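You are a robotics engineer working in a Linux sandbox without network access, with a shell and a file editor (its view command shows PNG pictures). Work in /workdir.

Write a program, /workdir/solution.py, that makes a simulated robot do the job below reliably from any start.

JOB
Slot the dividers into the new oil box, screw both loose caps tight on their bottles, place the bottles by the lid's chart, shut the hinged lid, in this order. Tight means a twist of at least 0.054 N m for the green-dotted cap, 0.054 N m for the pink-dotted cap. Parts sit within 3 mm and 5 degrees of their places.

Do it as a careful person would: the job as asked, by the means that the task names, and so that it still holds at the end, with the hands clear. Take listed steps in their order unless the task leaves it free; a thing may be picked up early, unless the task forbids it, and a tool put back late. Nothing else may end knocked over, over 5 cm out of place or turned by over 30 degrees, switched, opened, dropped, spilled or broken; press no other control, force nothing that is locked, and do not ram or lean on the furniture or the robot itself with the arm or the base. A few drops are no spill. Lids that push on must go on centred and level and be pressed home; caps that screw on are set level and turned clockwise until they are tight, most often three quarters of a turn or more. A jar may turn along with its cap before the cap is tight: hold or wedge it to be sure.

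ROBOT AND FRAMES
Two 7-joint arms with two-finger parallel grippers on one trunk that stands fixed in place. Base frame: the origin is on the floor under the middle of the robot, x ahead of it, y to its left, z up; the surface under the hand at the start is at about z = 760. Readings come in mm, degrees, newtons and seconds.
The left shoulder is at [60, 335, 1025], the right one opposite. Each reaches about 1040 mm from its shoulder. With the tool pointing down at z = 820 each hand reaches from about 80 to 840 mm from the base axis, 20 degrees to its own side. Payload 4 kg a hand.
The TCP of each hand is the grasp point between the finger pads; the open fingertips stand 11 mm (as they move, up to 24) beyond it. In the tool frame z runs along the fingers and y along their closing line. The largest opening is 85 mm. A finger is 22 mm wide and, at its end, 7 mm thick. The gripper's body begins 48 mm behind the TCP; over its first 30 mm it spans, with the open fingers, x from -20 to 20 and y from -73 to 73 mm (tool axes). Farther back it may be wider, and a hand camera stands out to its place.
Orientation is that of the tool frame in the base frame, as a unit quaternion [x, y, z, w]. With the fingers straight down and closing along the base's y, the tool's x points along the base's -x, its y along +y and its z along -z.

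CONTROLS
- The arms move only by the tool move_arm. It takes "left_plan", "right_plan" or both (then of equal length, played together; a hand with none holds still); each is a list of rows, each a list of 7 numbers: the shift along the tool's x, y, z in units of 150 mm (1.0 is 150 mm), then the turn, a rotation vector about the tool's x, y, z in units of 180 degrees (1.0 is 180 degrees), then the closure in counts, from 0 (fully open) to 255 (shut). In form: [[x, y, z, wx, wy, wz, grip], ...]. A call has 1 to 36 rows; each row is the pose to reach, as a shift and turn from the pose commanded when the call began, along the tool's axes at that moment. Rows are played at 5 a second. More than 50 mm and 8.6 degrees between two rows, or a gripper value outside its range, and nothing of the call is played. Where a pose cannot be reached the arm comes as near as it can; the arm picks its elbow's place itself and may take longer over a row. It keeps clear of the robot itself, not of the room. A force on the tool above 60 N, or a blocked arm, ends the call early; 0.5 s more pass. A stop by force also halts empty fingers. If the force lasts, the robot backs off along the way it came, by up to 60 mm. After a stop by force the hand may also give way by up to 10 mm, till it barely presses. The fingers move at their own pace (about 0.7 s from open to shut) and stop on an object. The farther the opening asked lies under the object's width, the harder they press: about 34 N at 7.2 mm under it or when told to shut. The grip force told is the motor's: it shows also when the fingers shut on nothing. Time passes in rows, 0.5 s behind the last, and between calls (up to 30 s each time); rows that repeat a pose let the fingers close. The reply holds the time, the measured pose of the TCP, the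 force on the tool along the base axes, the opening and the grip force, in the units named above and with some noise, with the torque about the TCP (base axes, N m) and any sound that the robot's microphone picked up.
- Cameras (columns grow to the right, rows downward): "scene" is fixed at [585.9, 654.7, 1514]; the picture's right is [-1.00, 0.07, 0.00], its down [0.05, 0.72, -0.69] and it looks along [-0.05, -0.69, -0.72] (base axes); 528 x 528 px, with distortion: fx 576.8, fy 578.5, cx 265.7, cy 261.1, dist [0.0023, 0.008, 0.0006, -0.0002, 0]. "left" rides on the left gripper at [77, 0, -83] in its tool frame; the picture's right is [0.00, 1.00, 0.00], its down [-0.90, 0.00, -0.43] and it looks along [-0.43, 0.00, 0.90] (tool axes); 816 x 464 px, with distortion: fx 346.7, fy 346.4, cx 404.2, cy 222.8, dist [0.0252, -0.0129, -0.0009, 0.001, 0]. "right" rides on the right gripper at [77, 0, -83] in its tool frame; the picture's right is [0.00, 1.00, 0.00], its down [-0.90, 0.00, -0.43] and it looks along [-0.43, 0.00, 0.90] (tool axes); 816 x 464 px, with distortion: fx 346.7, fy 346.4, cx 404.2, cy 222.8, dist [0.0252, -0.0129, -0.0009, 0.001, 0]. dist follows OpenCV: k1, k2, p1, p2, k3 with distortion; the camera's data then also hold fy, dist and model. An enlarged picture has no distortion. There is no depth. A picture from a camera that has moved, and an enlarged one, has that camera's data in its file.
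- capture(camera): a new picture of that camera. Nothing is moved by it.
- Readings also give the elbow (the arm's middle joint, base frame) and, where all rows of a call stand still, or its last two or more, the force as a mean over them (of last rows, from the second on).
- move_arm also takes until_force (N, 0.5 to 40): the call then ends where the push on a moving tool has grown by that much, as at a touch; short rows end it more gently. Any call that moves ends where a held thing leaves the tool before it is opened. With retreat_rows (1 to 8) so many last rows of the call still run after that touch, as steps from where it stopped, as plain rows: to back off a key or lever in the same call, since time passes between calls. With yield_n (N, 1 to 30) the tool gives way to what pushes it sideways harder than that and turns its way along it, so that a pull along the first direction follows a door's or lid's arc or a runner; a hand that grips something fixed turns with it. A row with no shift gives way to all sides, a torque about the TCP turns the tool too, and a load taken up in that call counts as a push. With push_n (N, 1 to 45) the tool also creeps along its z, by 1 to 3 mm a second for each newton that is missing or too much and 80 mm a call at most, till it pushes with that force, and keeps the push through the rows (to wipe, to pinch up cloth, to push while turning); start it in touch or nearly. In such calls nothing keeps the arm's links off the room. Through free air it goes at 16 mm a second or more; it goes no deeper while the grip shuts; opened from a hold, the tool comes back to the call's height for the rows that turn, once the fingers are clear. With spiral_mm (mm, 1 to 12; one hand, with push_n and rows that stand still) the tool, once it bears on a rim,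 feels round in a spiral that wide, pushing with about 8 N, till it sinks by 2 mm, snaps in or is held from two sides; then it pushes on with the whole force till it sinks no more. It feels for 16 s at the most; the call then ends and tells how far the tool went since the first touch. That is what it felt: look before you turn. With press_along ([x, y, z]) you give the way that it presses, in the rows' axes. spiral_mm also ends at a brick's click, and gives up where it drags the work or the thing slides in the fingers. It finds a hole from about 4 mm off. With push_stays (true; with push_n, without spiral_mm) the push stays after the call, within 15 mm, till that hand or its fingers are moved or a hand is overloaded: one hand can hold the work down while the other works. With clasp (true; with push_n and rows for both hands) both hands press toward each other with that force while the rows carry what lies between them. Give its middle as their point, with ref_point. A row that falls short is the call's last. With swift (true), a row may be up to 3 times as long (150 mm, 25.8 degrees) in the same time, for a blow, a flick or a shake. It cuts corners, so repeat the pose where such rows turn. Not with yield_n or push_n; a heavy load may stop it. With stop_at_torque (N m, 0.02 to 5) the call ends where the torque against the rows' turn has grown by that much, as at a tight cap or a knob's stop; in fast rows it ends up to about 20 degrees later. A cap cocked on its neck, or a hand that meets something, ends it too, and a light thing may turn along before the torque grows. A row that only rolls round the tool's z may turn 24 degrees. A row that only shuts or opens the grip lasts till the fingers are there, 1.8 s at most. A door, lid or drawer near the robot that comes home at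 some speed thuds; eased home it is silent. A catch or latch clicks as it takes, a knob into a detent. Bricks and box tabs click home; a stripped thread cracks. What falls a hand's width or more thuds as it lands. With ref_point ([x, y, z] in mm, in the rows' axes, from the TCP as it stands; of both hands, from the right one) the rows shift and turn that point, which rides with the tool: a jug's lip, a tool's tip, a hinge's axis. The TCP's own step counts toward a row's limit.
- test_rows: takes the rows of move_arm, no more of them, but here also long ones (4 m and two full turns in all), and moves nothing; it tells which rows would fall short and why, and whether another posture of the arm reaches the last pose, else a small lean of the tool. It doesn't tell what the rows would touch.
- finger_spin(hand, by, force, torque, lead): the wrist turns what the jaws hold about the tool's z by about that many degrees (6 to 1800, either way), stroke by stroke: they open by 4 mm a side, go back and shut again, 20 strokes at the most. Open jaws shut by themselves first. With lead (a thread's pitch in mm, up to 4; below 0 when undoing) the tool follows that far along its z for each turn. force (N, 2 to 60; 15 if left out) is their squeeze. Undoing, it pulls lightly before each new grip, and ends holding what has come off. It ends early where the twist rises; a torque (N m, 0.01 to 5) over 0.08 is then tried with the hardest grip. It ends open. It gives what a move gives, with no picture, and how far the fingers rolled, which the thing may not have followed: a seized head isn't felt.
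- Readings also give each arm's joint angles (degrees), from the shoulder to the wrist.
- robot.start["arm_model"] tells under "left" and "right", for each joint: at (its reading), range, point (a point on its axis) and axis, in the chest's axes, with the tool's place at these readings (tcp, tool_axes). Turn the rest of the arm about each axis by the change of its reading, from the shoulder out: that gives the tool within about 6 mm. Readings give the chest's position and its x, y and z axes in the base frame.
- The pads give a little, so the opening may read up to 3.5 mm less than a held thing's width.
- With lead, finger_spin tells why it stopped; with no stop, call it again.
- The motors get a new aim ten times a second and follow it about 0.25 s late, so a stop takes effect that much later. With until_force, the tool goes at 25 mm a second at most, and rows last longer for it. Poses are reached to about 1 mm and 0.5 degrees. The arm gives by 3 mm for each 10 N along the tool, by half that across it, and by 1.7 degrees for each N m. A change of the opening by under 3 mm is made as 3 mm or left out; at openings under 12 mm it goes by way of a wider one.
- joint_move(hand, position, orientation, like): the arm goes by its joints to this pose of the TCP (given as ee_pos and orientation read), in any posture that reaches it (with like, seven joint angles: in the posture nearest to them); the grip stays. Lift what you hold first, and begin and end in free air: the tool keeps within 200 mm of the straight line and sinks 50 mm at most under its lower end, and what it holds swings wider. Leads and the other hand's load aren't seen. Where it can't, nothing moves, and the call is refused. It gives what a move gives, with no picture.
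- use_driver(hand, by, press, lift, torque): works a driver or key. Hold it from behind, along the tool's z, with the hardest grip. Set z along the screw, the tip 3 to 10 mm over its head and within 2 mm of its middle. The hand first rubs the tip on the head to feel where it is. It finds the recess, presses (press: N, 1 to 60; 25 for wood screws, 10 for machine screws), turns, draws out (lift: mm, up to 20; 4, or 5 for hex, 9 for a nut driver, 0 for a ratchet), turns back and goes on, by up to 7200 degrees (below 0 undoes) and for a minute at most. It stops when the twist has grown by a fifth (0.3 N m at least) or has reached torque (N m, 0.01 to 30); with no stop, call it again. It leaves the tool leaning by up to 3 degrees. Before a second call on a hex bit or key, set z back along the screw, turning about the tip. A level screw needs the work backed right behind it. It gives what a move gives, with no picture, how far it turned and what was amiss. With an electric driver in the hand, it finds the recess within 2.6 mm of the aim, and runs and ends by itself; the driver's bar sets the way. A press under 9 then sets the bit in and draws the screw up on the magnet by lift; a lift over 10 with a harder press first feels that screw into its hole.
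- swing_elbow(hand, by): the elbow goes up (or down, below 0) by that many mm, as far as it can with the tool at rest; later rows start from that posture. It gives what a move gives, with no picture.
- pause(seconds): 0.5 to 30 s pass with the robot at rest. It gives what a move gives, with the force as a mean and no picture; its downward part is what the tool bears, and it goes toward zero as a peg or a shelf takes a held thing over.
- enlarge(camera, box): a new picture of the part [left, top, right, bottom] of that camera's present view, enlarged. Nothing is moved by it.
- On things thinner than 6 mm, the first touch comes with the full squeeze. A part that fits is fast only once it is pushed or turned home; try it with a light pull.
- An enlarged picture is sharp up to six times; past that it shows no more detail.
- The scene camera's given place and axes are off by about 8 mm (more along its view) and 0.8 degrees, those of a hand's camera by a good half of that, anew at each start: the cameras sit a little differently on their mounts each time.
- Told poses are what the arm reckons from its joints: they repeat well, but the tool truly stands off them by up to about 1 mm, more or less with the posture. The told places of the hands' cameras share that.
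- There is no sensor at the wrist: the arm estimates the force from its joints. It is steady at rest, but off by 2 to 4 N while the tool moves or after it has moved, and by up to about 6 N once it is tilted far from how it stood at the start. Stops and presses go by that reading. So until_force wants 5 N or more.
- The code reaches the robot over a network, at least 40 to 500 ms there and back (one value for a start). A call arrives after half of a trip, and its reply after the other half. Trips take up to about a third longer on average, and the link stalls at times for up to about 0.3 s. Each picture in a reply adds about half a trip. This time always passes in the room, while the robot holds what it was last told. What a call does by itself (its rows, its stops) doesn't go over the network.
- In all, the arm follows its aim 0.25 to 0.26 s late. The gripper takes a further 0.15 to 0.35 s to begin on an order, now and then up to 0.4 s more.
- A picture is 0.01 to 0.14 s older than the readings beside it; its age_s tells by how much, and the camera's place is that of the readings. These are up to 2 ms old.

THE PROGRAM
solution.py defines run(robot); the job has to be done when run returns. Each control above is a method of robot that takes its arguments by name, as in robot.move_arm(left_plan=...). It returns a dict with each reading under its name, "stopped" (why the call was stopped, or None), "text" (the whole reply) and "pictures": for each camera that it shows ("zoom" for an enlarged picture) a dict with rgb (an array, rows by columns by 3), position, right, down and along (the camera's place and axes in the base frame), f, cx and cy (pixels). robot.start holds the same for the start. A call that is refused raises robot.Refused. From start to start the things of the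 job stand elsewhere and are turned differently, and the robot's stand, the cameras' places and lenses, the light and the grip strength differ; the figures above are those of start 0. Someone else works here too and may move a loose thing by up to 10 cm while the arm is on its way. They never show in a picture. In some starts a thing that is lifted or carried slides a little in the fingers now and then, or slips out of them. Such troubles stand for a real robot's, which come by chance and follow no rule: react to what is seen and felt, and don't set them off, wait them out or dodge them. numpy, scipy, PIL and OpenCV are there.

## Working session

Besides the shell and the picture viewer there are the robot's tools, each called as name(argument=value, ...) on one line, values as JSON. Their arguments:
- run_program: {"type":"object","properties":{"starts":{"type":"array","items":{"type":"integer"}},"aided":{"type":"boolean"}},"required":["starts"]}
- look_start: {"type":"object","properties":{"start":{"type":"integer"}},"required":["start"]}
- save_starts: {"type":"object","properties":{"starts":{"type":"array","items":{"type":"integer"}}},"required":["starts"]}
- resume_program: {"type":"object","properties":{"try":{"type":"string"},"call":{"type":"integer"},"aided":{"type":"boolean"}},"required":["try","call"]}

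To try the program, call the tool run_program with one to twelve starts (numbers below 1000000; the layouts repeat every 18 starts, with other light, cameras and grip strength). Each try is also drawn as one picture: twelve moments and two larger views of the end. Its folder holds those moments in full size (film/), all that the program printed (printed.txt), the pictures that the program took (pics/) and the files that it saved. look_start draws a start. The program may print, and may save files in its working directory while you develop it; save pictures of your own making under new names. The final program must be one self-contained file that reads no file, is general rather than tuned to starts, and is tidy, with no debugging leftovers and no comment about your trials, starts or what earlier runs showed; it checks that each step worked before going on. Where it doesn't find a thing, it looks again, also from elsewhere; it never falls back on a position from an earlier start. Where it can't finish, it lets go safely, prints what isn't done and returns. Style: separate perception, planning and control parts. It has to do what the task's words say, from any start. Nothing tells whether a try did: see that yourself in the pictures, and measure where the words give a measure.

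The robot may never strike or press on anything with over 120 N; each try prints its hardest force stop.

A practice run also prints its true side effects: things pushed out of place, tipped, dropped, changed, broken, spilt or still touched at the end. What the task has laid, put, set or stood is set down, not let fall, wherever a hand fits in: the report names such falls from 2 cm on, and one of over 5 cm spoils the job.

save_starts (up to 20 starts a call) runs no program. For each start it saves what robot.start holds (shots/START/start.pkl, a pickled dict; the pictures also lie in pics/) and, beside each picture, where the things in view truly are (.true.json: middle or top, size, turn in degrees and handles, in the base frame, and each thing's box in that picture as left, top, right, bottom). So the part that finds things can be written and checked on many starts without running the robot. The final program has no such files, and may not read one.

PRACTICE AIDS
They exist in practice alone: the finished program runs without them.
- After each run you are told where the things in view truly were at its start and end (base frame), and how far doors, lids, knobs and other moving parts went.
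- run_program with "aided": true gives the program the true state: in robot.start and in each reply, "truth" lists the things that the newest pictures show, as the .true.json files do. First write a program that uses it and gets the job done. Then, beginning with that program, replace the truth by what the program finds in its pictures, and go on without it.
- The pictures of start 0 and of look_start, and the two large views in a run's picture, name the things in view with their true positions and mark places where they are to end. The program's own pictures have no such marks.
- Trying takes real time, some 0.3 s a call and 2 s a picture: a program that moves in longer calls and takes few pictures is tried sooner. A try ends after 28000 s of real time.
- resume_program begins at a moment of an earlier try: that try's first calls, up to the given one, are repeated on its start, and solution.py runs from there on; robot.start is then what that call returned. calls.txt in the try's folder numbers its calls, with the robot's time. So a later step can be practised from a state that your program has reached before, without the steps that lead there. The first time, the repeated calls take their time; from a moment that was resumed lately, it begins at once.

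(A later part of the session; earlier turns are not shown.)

View /workdir/tmp/a.png

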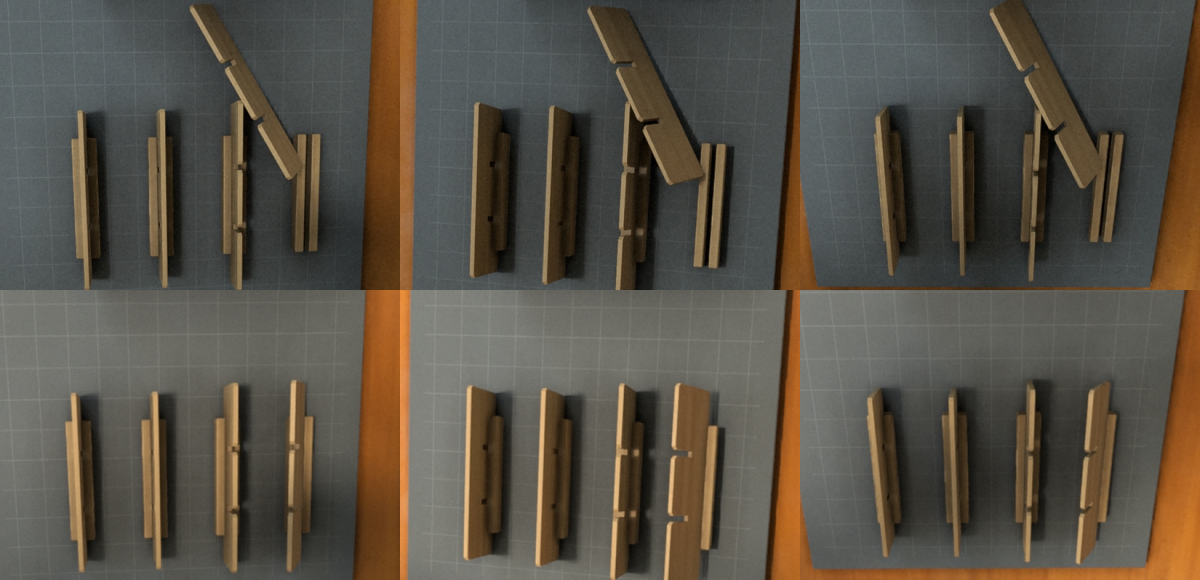

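```bash
cd /workdir; ls; wc -l src/*; cat build.sh; cat src/00_head.py
```

```text
__pycache__
build.sh
dev
fn.sh
lg.sh
pics
runs
shots
sm.sh
solution.py
src
start0
tmp
  266 src/00_head.py
  577 src/20_perception.py
  442 src/30_planning.py
  205 src/40_control.py
  518 src/50_job.py
 2008 total
#!/bin/bash
# ./build.sh        final program;  ./build.sh spy [exp]   with logging
cd /workdir
cat src/00_head.py src/20_perception.py src/30_planning.py src/40_control.py src/50_job.py > solution.py
for f in "$@"; do cat dev/$f.py >> solution.py; done
python -m py_compile solution.py && wc -l solution.py
"""Fill the oil box: slot the dividers, cap two bottles, place all nine by the chart, shut the lid.

The file has five parts: the shapes of the things, perception, planning, control and the job.
Lengths are in mm, angles in degrees, all in the robot's base frame unless said otherwise.
"""
from collections import Counter
from contextlib import suppress
from dataclasses import dataclass, field, replace
from itertools import product

import cv2
import numpy as np
from scipy.ndimage import gaussian_filter1d, maximum_filter
from scipy.optimize import least_squares, linear_sum_assignment
from scipy.spatial.transform import Rotation


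# ======================================================================================
# Geometry and the shapes of the things
# ======================================================================================

UP = np.array([0.0, 0.0, 1.0])

TABLE_Z = 760.0
MAT_Z = TABLE_Z + 9.0
FLOOR_Z = MAT_Z + 5.0                   # the floor inside the box
RIM_Z = MAT_Z + 44.3
BOX_HALF = np.array([66.0, 61.5])       # front to back, side to side
WALL = 8.0
CELL_PITCH = np.array([39.6, 36.6])
HINGE_X = 66.5
LID_LENGTH, LID_DEPTH, LID_OPEN = 132.0, 46.0, 108.0
LID_TOP = 41.0                          # height of the shut lid over the rim, as a light press feels it
CHART_DEPTH, CHART_ROWS, CHART_PITCH, CHART_DOT = 41.0, (37.5, 68.0, 98.5), 33.0, 10.5

LONG, SHORT = 122.0, 113.0              # long dividers have their notches up and go in first
DIVIDER_HEIGHT, DIVIDER_THICKNESS = 32.0, 3.0
HOLDER_HALF = np.array([40.0, 8.0, 10.0])

BODY_RADIUS, NECK_RADIUS, DROPPER_RADIUS, CAP_RADIUS, DOT_RADIUS = 12.5, 7.0, 6.4, 10.5, 8.3
HEIGHT = {"bottle": 60.0, "open": 55.0, "cap": 17.0}
CAP_REST = 46.0                         # height of a cap's rim on the neck before it is turned

PAD_HALF, TIP = 11.0, 24.0              # half a pad's width; how far it reaches beyond the TCP
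CAMERA_AT = np.array([77.0, 0.0, -83.0])
CAMERA_ALONG = np.array([-0.43, 0.0, 0.903])


class Setback(Exception):
    """An action went wrong in a way that a fresh look and another try may mend."""


class Unfinished(Exception):
    """A step of the job cannot be completed."""


def wrap(angle):
    return (angle + 180.0) % 360.0 - 180.0


def heading(angle):
    return np.array([np.cos(np.radians(angle)), np.sin(np.radians(angle)), 0.0])


def azimuth(vector):
    return float(np.degrees(np.arctan2(vector[1], vector[0])))


def norm(vector):
    return np.linalg.norm(vector, axis=-1)


def unit(vector):
    return vector / norm(vector)[..., None]


def lattice(low, high, step):
    ticks = [np.linspace(a, b, int(np.ceil(abs(b - a) / step)) + 1) for a, b in zip(low, high)]
    return np.array(list(product(*ticks)))


def rotation(vector):
    return Rotation.from_rotvec(vector, degrees=True).as_matrix()


def rotation_vector(matrix):
    return Rotation.from_matrix(matrix).as_rotvec(degrees=True)


def pose(point, side, lean=0.0, tilt=0.0):
    """A hand pose: the TCP, the compass angle of the camera's side of the hand, the lean of the
    fingertips toward that side, and their tilt along the closing line."""
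    return np.array([*point, side, lean, tilt], float)


def axes(hand_pose):
    """The tool's axes, as columns, in that pose."""
    side, lean, tilt = hand_pose[3:]
    return Rotation.from_euler("ZYX", [side, -lean, tilt + 180.0], degrees=True).as_matrix()


def backed(hand_pose, distance):
    return shifted(hand_pose, -distance * axes(hand_pose)[:, 2])


def shifted(hand_pose, shift):
    return hand_pose + np.r_[shift, 0.0, 0.0, 0.0]


def raised(hand_pose, height):
    return shifted(hand_pose, height * UP)


def in_tool(hand_pose, points):
    return (points - hand_pose[:3]) @ axes(hand_pose)


def from_tool(hand_pose, points):
    return hand_pose[:3] + points @ axes(hand_pose).T


def fingertip(opening):
    """How far beyond the TCP the pads reach at that opening."""
    return float(np.interp(opening, [25.0, 45.0, 65.0, 85.0], [TIP, 21.7, 17.5, 11.0]))


def finger_shape(opening):
    """Points that outline one finger and its links, in the tool frame."""
    tip, jaw, knuckle = fingertip(opening), opening / 2, 66.0 + 11.0 * opening / 85.0
    strips = [((jaw, tip), (jaw, tip - 37.0), PAD_HALF), ((jaw + 7.0, tip), (jaw + 7.0, tip - 37.0), PAD_HALF),
              ((jaw + 13.5, tip - 6.0), (jaw + 13.5, tip - 32.0), 7.0),
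              ((jaw + 13.5, tip - 32.0), (jaw + 32.0, tip - 45.0), 16.0),
              ((jaw + 32.0, tip - 45.0), (knuckle, -52.0), 23.0)]
    return np.array([[x, *(np.array(a) + u * (np.array(b) - a))] for a, b, half in strips
                     for x in np.linspace(-half, half, 5) for u in np.linspace(0.0, 1.0, 7)])


def hand_shape(opening):
    """Points that outline the hand in the tool frame."""
    finger = finger_shape(opening)
    knuckle = finger[-1, 1]
    blocks = [((-24, -knuckle, -100), (24, knuckle, -50)),              # linkage
              ((62, -26, -128), (106, 26, -85)),                        # camera
              ((-60, -26, -126), (-20, 26, -76)),                       # block across from it
              ((-48, -64, -190), (82, 64, -138)),                       # vision module
              ((-48, -48, -330), (48, 48, -100))]                       # wrist
    return np.vstack([finger, finger * [1, -1, 1]] + [lattice(*block, 24.0) for block in blocks])


@dataclass(eq=False)
class Box:
    centre: np.ndarray                  # x, y
    yaw: float

    @property
    def axes(self):
        return rotation(self.yaw * UP)

    def place(self, points):
        return np.r_[self.centre, 0.0] + points @ self.axes.T

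    def point(self, x, y, z):
        return self.place(np.array([x, y, z]))

    def local(self, point):
        return (point - np.r_[self.centre, 0.0]) @ self.axes

    def holds(self, point):
        return bool(np.all(np.abs(self.local(point)[:2]) < BOX_HALF))

    def behind(self, point):
        """Whether the point lies under the open lid."""
        x, y, _ = self.local(point)
        return bool(0.0 < x - BOX_HALF[0] + WALL < 100.0 and abs(y) < BOX_HALF[1])

    def cell(self, number):
        """The middle of a cell's floor; they are numbered row by row from the front right."""
        return self.point(*(CELL_PITCH * [number // 3 - 1, number % 3 - 1]), FLOOR_Z)

    def lid_axes(self, angle):
        """From the hinge to the lid's front edge, across, and out through its top."""
        return self.axes @ rotation([0.0, angle, 0.0]) * [-1.0, 1.0, 1.0]

    def lid_point(self, angle, along, across, out):
        return self.point(HINGE_X, 0.0, RIM_Z) + self.lid_axes(angle) @ [along, across, out]

    def slots(self):
        """The four dividers as they are to stand, in their order; each points to the front or right."""
        x, y = CELL_PITCH / 2
        z = FLOOR_Z + DIVIDER_HEIGHT / 2
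        return ([Divider(self.point(0.0, s * y, z), self.yaw + 180.0, LONG) for s in (1, -1)]
                + [Divider(self.point(s * x, 0.0, z), self.yaw - 90.0, SHORT) for s in (1, -1)])


@dataclass(eq=False)
class Mat:
    centre: np.ndarray
    half: np.ndarray
    yaw: float

    def margin(self, points):
        """How far inside the mat's outline the points lie."""
        local = (points - np.r_[self.centre, 0.0]) @ rotation(self.yaw * UP)
        return np.min(self.half - np.abs(local[..., :2]), axis=-1)


@dataclass(eq=False)
class Divider:
    middle: np.ndarray
    yaw: float
    length: float
    roll: float = 0.0                   # about its length; a quarter turn when it lies flat

    @property
    def axes(self):
        """Along it, through it, and toward the edge that belongs on top."""
        return rotation(self.yaw * UP) @ rotation([self.roll, 0.0, 0.0])

    @property
    def half(self):
        return np.array([self.length, DIVIDER_THICKNESS, DIVIDER_HEIGHT]) / 2

    @property
    def top(self):
        return self.middle + self.half[2] * self.axes[:, 2]


@dataclass(eq=False)
class Item:
    kind: str                           # a key of HEIGHT: capped bottle, open bottle or loose cap
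    base: np.ndarray
    axis: np.ndarray                    # from its base to its top
    colour: np.ndarray = None
    number: int = None                  # of its dot on the chart, and so of its cell

    @property
    def top(self):
        return self.base + HEIGHT[self.kind] * self.axis

    @property
    def middle(self):
        return (self.base + self.top) / 2

    @property
    def radius(self):
        return CAP_RADIUS if self.kind == "cap" else BODY_RADIUS

    @property
    def upright(self):
        return self.axis[2] > 0.9

    @property
    def lying(self):
        return abs(self.axis[2]) < 0.5


@dataclass(eq=False)
class World:
    box: Box = None
    mat: Mat = None
    lid: float = LID_OPEN
    seated: int = 0                     # how many of the box's slots are filled
    dividers: list = field(default_factory=list)
    holders: list = field(default_factory=list)
    items: list = field(default_factory=list)
```

```bash
cd /workdir; sed -n 1,420p src/20_perception.py
```

```text
# ======================================================================================
# Perception
# ======================================================================================

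class Camera:
    """A hand's camera: how it really sits on its mount, and how the grey mat looks to it."""

    def __init__(self):
        self.mount = np.zeros(6)        # shift and turn off its told pose, in the tool's axes
        self.grey = np.full(3, 110.0)


class View:
    """One picture. Its colours count in units of the mat's; where the fingers show it has none."""

    def __init__(self, camera, picture, hand_pose, opening):
        self.camera, self.picture, self.tcp, self.tool = camera, picture, hand_pose[:3], axes(hand_pose)
        self.rgb = picture["rgb"].astype(np.float32)
        finger = finger_shape(opening)
        for part, mirror in product((finger[:70], finger[70:105], finger[105:]), (1.0, -1.0)):
            pixels = self.project(self.tcp + part * [1.0, mirror, 1.0] @ self.tool.T)
            cv2.fillConvexPoly(self.rgb, cv2.convexHull(np.clip(pixels, -3e3, 3e3).astype(np.int32)), (np.nan,) * 3)

    @property
    def position(self):
        return self.tcp + self.tool @ (CAMERA_AT + self.camera.mount[:3])

    @property
    def turn(self):
        return rotation(self.tool @ self.camera.mount[3:])

    def project(self, points):
        picture = self.picture
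        local = (points - self.position) @ (self.turn @ np.c_[picture["right"], picture["down"], picture["along"]])
        x, y = np.clip(np.moveaxis(local[..., :2] / np.maximum(local[..., 2:], 1.0), -1, 0), -1.6, 1.6)
        if "dist" in picture:
            k1, k2, p1, p2, k3 = picture["dist"]
            r2 = np.minimum(x * x + y * y, 2.5)
            swell = 1.0 + r2 * (k1 + r2 * (k2 + r2 * k3)) + 2 * (p1 * y + p2 * x)
            x, y = x * swell + p2 * r2, y * swell + p1 * r2
        return np.stack([picture["cx"] + picture["f"] * x, picture["cy"] + picture.get("fy", picture["f"]) * y], -1)

    def colours(self, points):
        """The colours seen at a list or a table of points; NaN where they are out of sight."""
        pixels = self.project(points).astype(np.float32)
        seen = cv2.remap(self.rgb, pixels.reshape(-1, *pixels.shape[-2:]), None, cv2.INTER_LINEAR,
                         borderMode=cv2.BORDER_CONSTANT, borderValue=(np.nan,) * 3)
        return seen.reshape(points.shape) / self.camera.grey.astype(np.float32)


def zoom_box(sample, hand_pose, target, half):
    """The part of a hand camera's picture, like the sample, that shows the target."""
    size, ray = np.array(sample["rgb"].shape[1::-1]), in_tool(hand_pose, target) - CAMERA_AT
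    right, down = np.array([0.0, 1.0, 0.0]), np.cross(CAMERA_ALONG, [0.0, 1.0, 0.0])
    scale = sample["f"] / (ray @ CAMERA_ALONG)
    reach = size * np.clip(scale * half / size[0], 1.0 / 12.0, 0.5)
    middle = np.clip([sample["cx"] + scale * ray @ right, sample["cy"] + scale * ray @ down], reach, size - reach)
    return [int(edge) for edge in np.r_[middle - reach, middle + reach]]


class Mosaic:
    """Several pictures from one place, the sharpest first."""

    def __init__(self, views):
        self.views, self.position = views, views[0].position

    def colours(self, points):
        seen = self.views[0].colours(points)
        for view in self.views[1:]:
            if np.isnan(seen).any():
                seen = np.where(np.isnan(seen), view.colours(points), seen)
        return seen


class Sheet:
    """A level grid of points, to which pictures are rectified."""

    def __init__(self, low, high, step):
        self.step = step
        self.xy = np.stack(np.meshgrid(*(np.arange(a, b, step) for a, b in zip(low, high)), indexing="ij"), -1)

    def at(self, height):
        return np.dstack([self.xy, np.full(self.xy.shape[:2], height)])

    def offsets(self, reach):
        """The points of a filter's window, from its middle."""
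        ticks = self.step * np.arange(-(reach // self.step), reach // self.step + 1)
        return np.stack(np.meshgrid(ticks, ticks, indexing="ij"), -1)

    def ring(self, inner, outer):
        radius = norm(self.offsets(outer))
        return ((inner <= radius) & (radius <= outer)).astype(np.uint8)

    def patches(self, mask):
        """The rectangle round each patch of the mask: middle, length, width and direction."""
        for outline in cv2.findContours(mask.astype(np.uint8), cv2.RETR_EXTERNAL, cv2.CHAIN_APPROX_SIMPLE)[0]:
            middle, sides, angle = cv2.minAreaRect(self.xy[outline[:, 0, 1], outline[:, 0, 0]].astype(np.float32))
            yield np.array(middle), max(sides), min(sides), angle + 90.0 * (sides[1] > sides[0])


def mean_over(image, window):
    """The mean in a window round each point, of the part that is in sight."""
    seen = np.isfinite(image)
    total, share = (cv2.filter2D(layer.astype(np.float32), -1, (window / window.sum()).astype(np.float32),
                                 borderType=cv2.BORDER_CONSTANT) for layer in (np.where(seen, image, 0.0), seen))
    return np.where(share > 0.6, total / np.maximum(share, 0.6), np.nan)


def ramp(value, low, high):
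    return np.clip((value - low) / (high - low), 0.0, 1.0)


def warmth(colours):
    return colours[..., 0] - colours[..., 2]


def whiteness(colours):
    return np.minimum(np.minimum(colours[..., 0], colours[..., 1]), colours[..., 2])


def greyness(colours):
    """Zero on white, grey and black, and the lower the stronger a colour is."""
    return whiteness(colours) + whiteness(-colours)


def saturation(colours):
    return greyness(colours) / (whiteness(-colours) - 0.05)


def paleness(colours):
    """Like whiteness, but lower on light colours."""
    return np.maximum(whiteness(colours) + 0.5 * greyness(colours), 0.0)


def amber(colours):
    """Near 1 on the dark brown glass of the bottles."""
    red, green, _ = np.moveaxis(colours + 0.03, -1, 0)
    return ramp(red / green, 1.15, 1.4) * ramp(-red, -1.2, -0.85)


def tint(colour):
    """A colour as a point that moves little when the light gets brighter or dimmer."""
    level = colour.mean() + 0.15
    return np.r_[colour / level, 0.35 * np.log(level)]


def woodiness(colours):
    """Near 1 on pale wood; near 0 on the mat, on white things and on strong colours."""
    red, green, blue = np.moveaxis(colours + 0.03, -1, 0)
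    return ramp(red / blue, 1.15, 1.35) * ramp(blue / red, 0.25, 0.35) * ramp(green / red, 0.62, 0.72)


DOT_FEATURES = (lambda colours: -whiteness(colours), lambda colours: -greyness(colours))


# ---- fitting shapes to edges -----------------------------------------------------------

@dataclass
class Edges:
    """Points on the edges of a shape, with the edges' directions and the way out of the shape."""
    points: np.ndarray
    along: np.ndarray
    outward: np.ndarray

    def __add__(self, other):
        return Edges(*(np.vstack(pair) for pair in zip(vars(self).values(), vars(other).values())))

    def only(self, chosen):
        return Edges(*(part[chosen] for part in vars(self).values()))


def straight_edge(start, end, outward, step):
    points = np.linspace(start, end, max(2, int(norm(end - start) / step)))
    return Edges(points, np.tile(unit(end - start), (len(points), 1)), np.tile(outward, (len(points), 1)))


def round_edge(middle, first, second, radius, angles):
    outward = np.cos(angles)[:, None] * first + np.sin(angles)[:, None] * second
    return Edges(middle + radius * outward, np.cross(np.cross(first, second), outward), outward)


def across_sight(edges, eye):
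    """For each edge point, the way out of the shape as it is seen from there."""
    across = unit(np.cross(edges.along, edges.points - eye))
    return across * np.where(np.sum(across * edges.outward, axis=1) < 0, -1.0, 1.0)[:, None]


def best_match(views, shapes, outline, features, reach, step, share=75):
    """Of the shapes, each shifted by up to `reach`, the one whose outline stands out the most.

    Gives that shape, its shift, and the fall of a feature that `share` percent of the outline show.
    """
    shifts, best = lattice((-reach, -reach, 0.0), (reach, reach, 0.0), step), (-np.inf,)
    gaps = np.array([-1.0, 1.0])[:, None, None, None, None] * np.array([0.5, 0.8 + 0.5 * step])[:, None, None, None]
    for shape in shapes:
        falls = []
        for view in views:
            edges = outline(shape, view.position)
            inside, outside = view.colours(edges.points + shifts[:, None] + gaps * across_sight(edges, view.position))
            falls.append(np.max([feature(inside) - feature(outside) for feature in features], axis=0))
        falls = np.concatenate(falls, axis=2)
        seen = np.isfinite(falls).all(axis=0)
        scores = np.nansum(np.clip(falls, -0.3, 0.8), axis=(0, 2)) / np.maximum(seen.sum(axis=1), 0.5 * seen.shape[1])
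        k = scores.argmax()
        if scores[k] > best[0]:
            clear = np.percentile(falls[:, k, seen[k]].max(axis=0), 100 - share) if seen[k].mean() > 0.4 else 0.0
            best = (scores[k], shape, shifts[k], clear)
    return best[1:]


def trace(view, edges, feature, reach):
    """Where near each edge point the feature falls most steeply on the way out.

    Gives how far out that is, the size of the fall, and the normal of the plane of sight there.
    """
    rays, across = edges.points - view.position, across_sight(edges, view.position)
    pixel = np.median(norm(rays)) / view.picture["f"]
    blur = max(0.9 * pixel, 0.25)
    offsets = np.arange(-reach - 3 * blur, reach + 3.5 * blur, blur / 2)
    line = edges.points[:, None] + offsets[:, None] * across[:, None]
    profiles = np.mean([feature(view.colours(line + aside * edges.along[:, None])) for aside in (-0.6, 0.0, 0.6)], axis=0)
    falls = np.nan_to_num(-5.0 * gaussian_filter1d(profiles, 2.0, axis=1, order=1, truncate=3.0))[:, 5:-5]
    peak = 1 + np.argmax(falls[:, 1:-1], axis=1)
    before, fall, after = (falls[np.arange(len(peak)), peak + k] for k in (-1, 0, 1))
    found = offsets[5 + peak] + blur / 2 * np.clip((after - before) / np.maximum(4 * fall - 2 * (before + after), 1e-6), -1, 1)
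    fall = np.where((fall >= before) & (fall >= after), fall, 0.0)
    return found, fall, unit(np.cross(edges.along, rays + found[:, None] * across))


def settle(misses, guess, slack, scale):
    """The numbers, within about `slack` of the guess, that make the misses least, outliers aside."""
    def costs(change):
        miss = misses(guess + change * slack) / scale
        return np.r_[np.sign(miss) * np.sqrt(np.log1p(miss ** 2)), change]
    return guess + least_squares(costs, np.zeros(len(guess)), max_nfev=12).x * slack


# ---- the box, the mat and the chart ----------------------------------------------------

def spot_box(view):
    """The rough place of the open box: a wooden rim with none outside it on three sides."""
    sheet = Sheet((250.0, -450.0), (900.0, 450.0), 2.0)
    wood = woodiness(view.colours(sheet.at(RIM_Z)))
    best = (0.45, None)
    for yaw in np.arange(-60.0, 61.0, 4.0):
        local = sheet.offsets(110.0) @ rotation(yaw * UP)[:2, :2]
        beyond = np.abs(local) - BOX_HALF
        out = beyond.max(axis=-1)
        sides = [(beyond[..., 0] == out) & (local[..., 0] < 0)] + [
            (beyond[..., 1] == out) & (s * local[..., 1] > 0) for s in (1, -1)]
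        score = np.nan_to_num(np.min([mean_over(wood, side & (np.abs(out + 8.0) < 7.0))
                                      - mean_over(wood, side & (np.abs(out - 8.0) < 7.0)) for side in sides], axis=0))
        if score.max() > best[0]:
            best = (score.max(), Box(sheet.xy.reshape(-1, 2)[score.argmax()], yaw))
    return best[1]


def commonest_grey(view):
    """The usual colour of what is dull on the table; that is roughly the mat's."""
    colours = view.colours(lattice((350, -400, MAT_Z), (750, 400, MAT_Z), 8.0)) * view.camera.grey
    dull = colours[(colours[:, 2] > 0.75 * colours[:, 0]) & (colours[:, 1] > 40.0)]
    return np.median(dull, axis=0) if len(dull) else view.camera.grey


def grey_of_mat(view, box):
    """The mat's colour in front of the box and to its right, as the camera gives it."""
    points = np.vstack([lattice((-120, -60, MAT_Z), (-85, 60, MAT_Z), 5.0), lattice((-60, -130, MAT_Z), (60, -95, MAT_Z), 5.0)])
    return np.nanmedian(view.colours(box.place(points)), axis=0) * view.camera.grey


def rim_edges(inner):
    """The outer or the inner edges of the rim in the box's frame, the hinge and the grooves left out."""
    half, edges = BOX_HALF - WALL * inner, []
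    for axis, end in ((0, -1), (1, 1), (1, -1), (0, 1))[:3 + inner]:
        normal, along = np.eye(3)[axis] * end, np.eye(3)[1 - axis]
        middle, span = normal * half[axis] + RIM_Z * UP, along * (half[1 - axis] - 3.0)
        edge = straight_edge(middle - span, middle + span, normal * (-1 if inner else 1), 3.5)
        edges.append(edge.only(np.abs(np.abs(edge.points @ along) - CELL_PITCH[1 - axis] / 2) > 6.0 * inner))
    return sum(edges[1:], edges[0])


def fit_box(views, box, calibrate=False):
    """The box fitted to its rim in these views, or None. Can find the camera's mount as well."""
    camera = views[0].camera
    numbers = np.r_[box.centre, box.yaw, camera.mount]
    slack = np.r_[30.0, 30.0, 10.0, np.repeat([3.0, 0.4], 3)][:9 if calibrate else 3]
    for reach in (11.0, 5.0, 2.0, 1.2):
        sightings = []
        for view, inner in product(views, (False, True)[:1 + (reach < 3.0)]):
            rim = rim_edges(inner)
            edges = Edges(box.place(rim.points), rim.along @ box.axes.T, rim.outward @ box.axes.T)
            over_mat = np.sum((view.position - edges.points) * edges.outward, axis=1, keepdims=True) < 0.0
            feature = whiteness if inner else lambda colours: warmth(colours) + over_mat * whiteness(colours)
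            _, fall, normals = trace(view, edges, feature, reach)
            good = fall > (0.08 if inner else 0.17)
            sightings.append((view, rim.only(good), normals[good] @ view.turn))

        def misses(trial):
            camera.mount = np.r_[trial, numbers[len(trial):]][3:]
            there = Box(trial[:2], trial[2])
            return np.concatenate([np.sum((there.place(rim.points) - view.position) * (normals @ view.turn.T), axis=1)
                                   for view, rim, normals in sightings])

        numbers[:len(slack)] = settle(misses, numbers[:len(slack)], slack, reach / 3.0)
        box = Box(numbers[:2].copy(), numbers[2])
    close = np.abs(misses(numbers)) < 0.8
    support = np.abs(np.vstack([rim.outward for _, rim, _ in sightings])[close, :2]).sum(axis=0)
    return box if np.all(support > 33 * len(views)) else None


def locate_box(view, guess):
    """The box where it was, or else wherever it now stands in the picture; or None."""
    box = fit_box([view], guess)
    if box is None:
        guess = spot_box(view)
        box = guess and fit_box([view], guess)
    return box


def find_mat(views, box):
    """The grey mat that the box stands on, or None."""
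    sheet = Sheet(box.centre - 450.0, box.centre + 450.0, 2.0)
    seen = np.array([view.colours(sheet.at(MAT_Z)) for view in views])
    grey = np.any((saturation(seen) < 0.17) & (np.abs(whiteness(seen) - 0.9) < 0.4), axis=0)
    grey &= ~np.any((warmth(seen) > 0.9) & (woodiness(seen) < 0.2) & (saturation(seen) > 0.7), axis=0)
    grey = cv2.morphologyEx(grey.astype(np.uint8), cv2.MORPH_OPEN, sheet.ring(0.0, 10.0))
    for middle, length, width, yaw in sorted(sheet.patches(grey), key=lambda patch: -patch[1] * patch[2]):
        mat = Mat(middle, np.array([length, width]) / 2 - 0.5, yaw)
        if mat.margin(box.point(0.0, 0.0, MAT_Z)) > BOX_HALF.min():
            return mat
    return None


def read_chart(view, box):
    """The colours of the chart's nine dots, by row and column of the box, or None."""
    turns = np.linspace(0.0, 2 * np.pi, 12, endpoint=False)
    places = list(product(CHART_ROWS, CHART_PITCH * np.array([-1.0, 0.0, 1.0])))

    def dots(angle, radius):
        return [round_edge(box.lid_point(angle, *place, CHART_DEPTH), *box.lid_axes(angle).T[:2], radius, turns)
                for place in places]

    angle, shift, contrast = best_match(
        [view], LID_OPEN + np.arange(-8.0, 8.5), lambda a, _: sum(dots(a, CHART_DOT)[1:], dots(a, CHART_DOT)[0]),
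        DOT_FEATURES, 4.0, 1.0)
    colours = np.array([np.median(view.colours(dot.points + shift), axis=0) for dot in dots(angle, 0.55 * CHART_DOT)])
    return colours if contrast > 0.2 and np.isfinite(colours).all() else None


# ---- the dividers ----------------------------------------------------------------------

def divider_outline(divider, eye):
    """The edges of a divider against the mat; of a standing one, its holder may hide the middle."""
    frame, half, edges = divider.axes, divider.half, []
    local = (eye - divider.middle) @ frame
    for axis, *signs in product(range(3), (-1.0, 1.0), (-1.0, 1.0)):
        corner, along = np.insert(signs, axis, 0.0), np.eye(3)[axis] * (half[axis] - 0.8)
        if np.sum(corner * local > half) == 1:
            edges.append(straight_edge(*(divider.middle + frame @ (corner * half + s * along) for s in (-1.0, 1.0)),
                                       frame @ corner, (3.0, 1.0 if divider.roll else 0.3, 2.0)[axis]))
    edges = sum(edges[1:], edges[0])
    return edges if divider.roll else edges.only(np.abs((edges.points - divider.middle) @ frame[:, 0]) > HOLDER_HALF[0] + 5.0)


def fit_divider(views, guesses, reach, swing=4.0):
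    """The divider that fits the pictures best near one of the guesses, or None."""
    for step in (1.0, 0.3):
        turns = np.arange(-swing, swing + 0.1, 2.0 * step)
        divider, shift, contrast = best_match(views, [replace(guess, yaw=guess.yaw + turn) for guess in guesses for turn in turns],
                                              divider_outline, [woodiness], reach, step, 55)
        guesses, reach, swing = [replace(divider, middle=divider.middle + shift)], 1.5, 1.2
    return guesses[0] if contrast > 0.3 else None


def with_notches_read(views, divider):
    """The lying divider, rolled the way that its notches tell."""
    pitch = CELL_PITCH[int(divider.length == SHORT)]
    lines = np.array([[[end * pitch / 2 + slack, 0.0, depth] for depth in range(4, 14)] for end in (-1, 1) for slack in range(-3, 4)])
    darkest = [np.nansum([view.colours(divider.middle + lines * [1, 1, side] @ divider.axes.T)[..., 0].mean(axis=1).reshape(2, -1).min(axis=1)
                          for view in views]) for side in (1.0, -1.0)]
    return divider if (darkest[0] < darkest[1]) == (divider.length == LONG) else replace(divider, roll=-divider.roll)


def find_dividers(views, world):
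    """The dividers outside the box: broad patches of wood where one lies, narrow ones where it stands."""
    sheet = Sheet(world.mat.centre - world.mat.half.max() - 60.0, world.mat.centre + world.mat.half.max() + 60.0, 1.0)
    points, dividers = sheet.at(MAT_Z + 8.0), []
    local = world.box.local(points)
    wood = np.array([woodiness(view.colours(points)) for view in views])
    wood = ((np.nanmin(np.nan_to_num(wood, nan=1.0), axis=0) > 0.5) & np.isfinite(wood).any(axis=0) & (world.mat.margin(points) > 3.0)
            & ((np.abs(local[..., 1]) > BOX_HALF[1] + 10.0) | (local[..., 0] < -BOX_HALF[0] - 10.0)))
    wood = cv2.morphologyEx(wood.astype(np.uint8), cv2.MORPH_CLOSE, sheet.ring(0.0, 3.0))
    for middle, length, width, yaw in sheet.patches(cv2.morphologyEx(wood, cv2.MORPH_OPEN, sheet.ring(0.0, 12.0))):
        guesses = [Divider(np.r_[middle, MAT_Z + height], yaw, size, 90.0) for size in (LONG, SHORT) for height in (1.5, 8.0)]
        divider = fit_divider(views, guesses, 14.0, 10.0) if length > SHORT / 2 else None
        if divider is not None:
            dividers.append(with_notches_read(views, divider))
            wood[np.all(np.abs((points - divider.middle) @ divider.axes) < divider.half + [3.0, 20.0, 2.0], axis=-1)] = 0
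    for middle, length, width, yaw in sheet.patches(wood):
        if length > SHORT / 2:
            guesses = [Divider(np.r_[middle, MAT_Z + DIVIDER_HEIGHT / 2], yaw, size) for size in (LONG, SHORT)]
            dividers += [fit_divider(views, guesses, *((9.0, 4.0) if width < 22.0 and length < LONG + 5.0 else (22.0, 14.0)))]
    return [divider for divider in dividers if divider is not None]


def end_offset(view, top, along, length):
    """How much farther along than thought a held divider is, told by its end over the mat; or None."""
    end = top + length / 2 * along
    corner = end - (DIVIDER_HEIGHT - 3.0 if (view.position - end) @ along > 0 else 3.0) * UP
    across = np.cross(UP, along)
    _, fall, normals = trace(view, straight_edge(corner - 0.6 * across, corner + 0.6 * across, along, 0.3), woodiness, 6.0)
    if np.median(fall) < 0.4:
        return None
    return float(np.median(normals @ (view.position - corner) / (normals @ along)))


# ---- bottles and caps ------------------------------------------------------------------

def ground_at(world, point):
```

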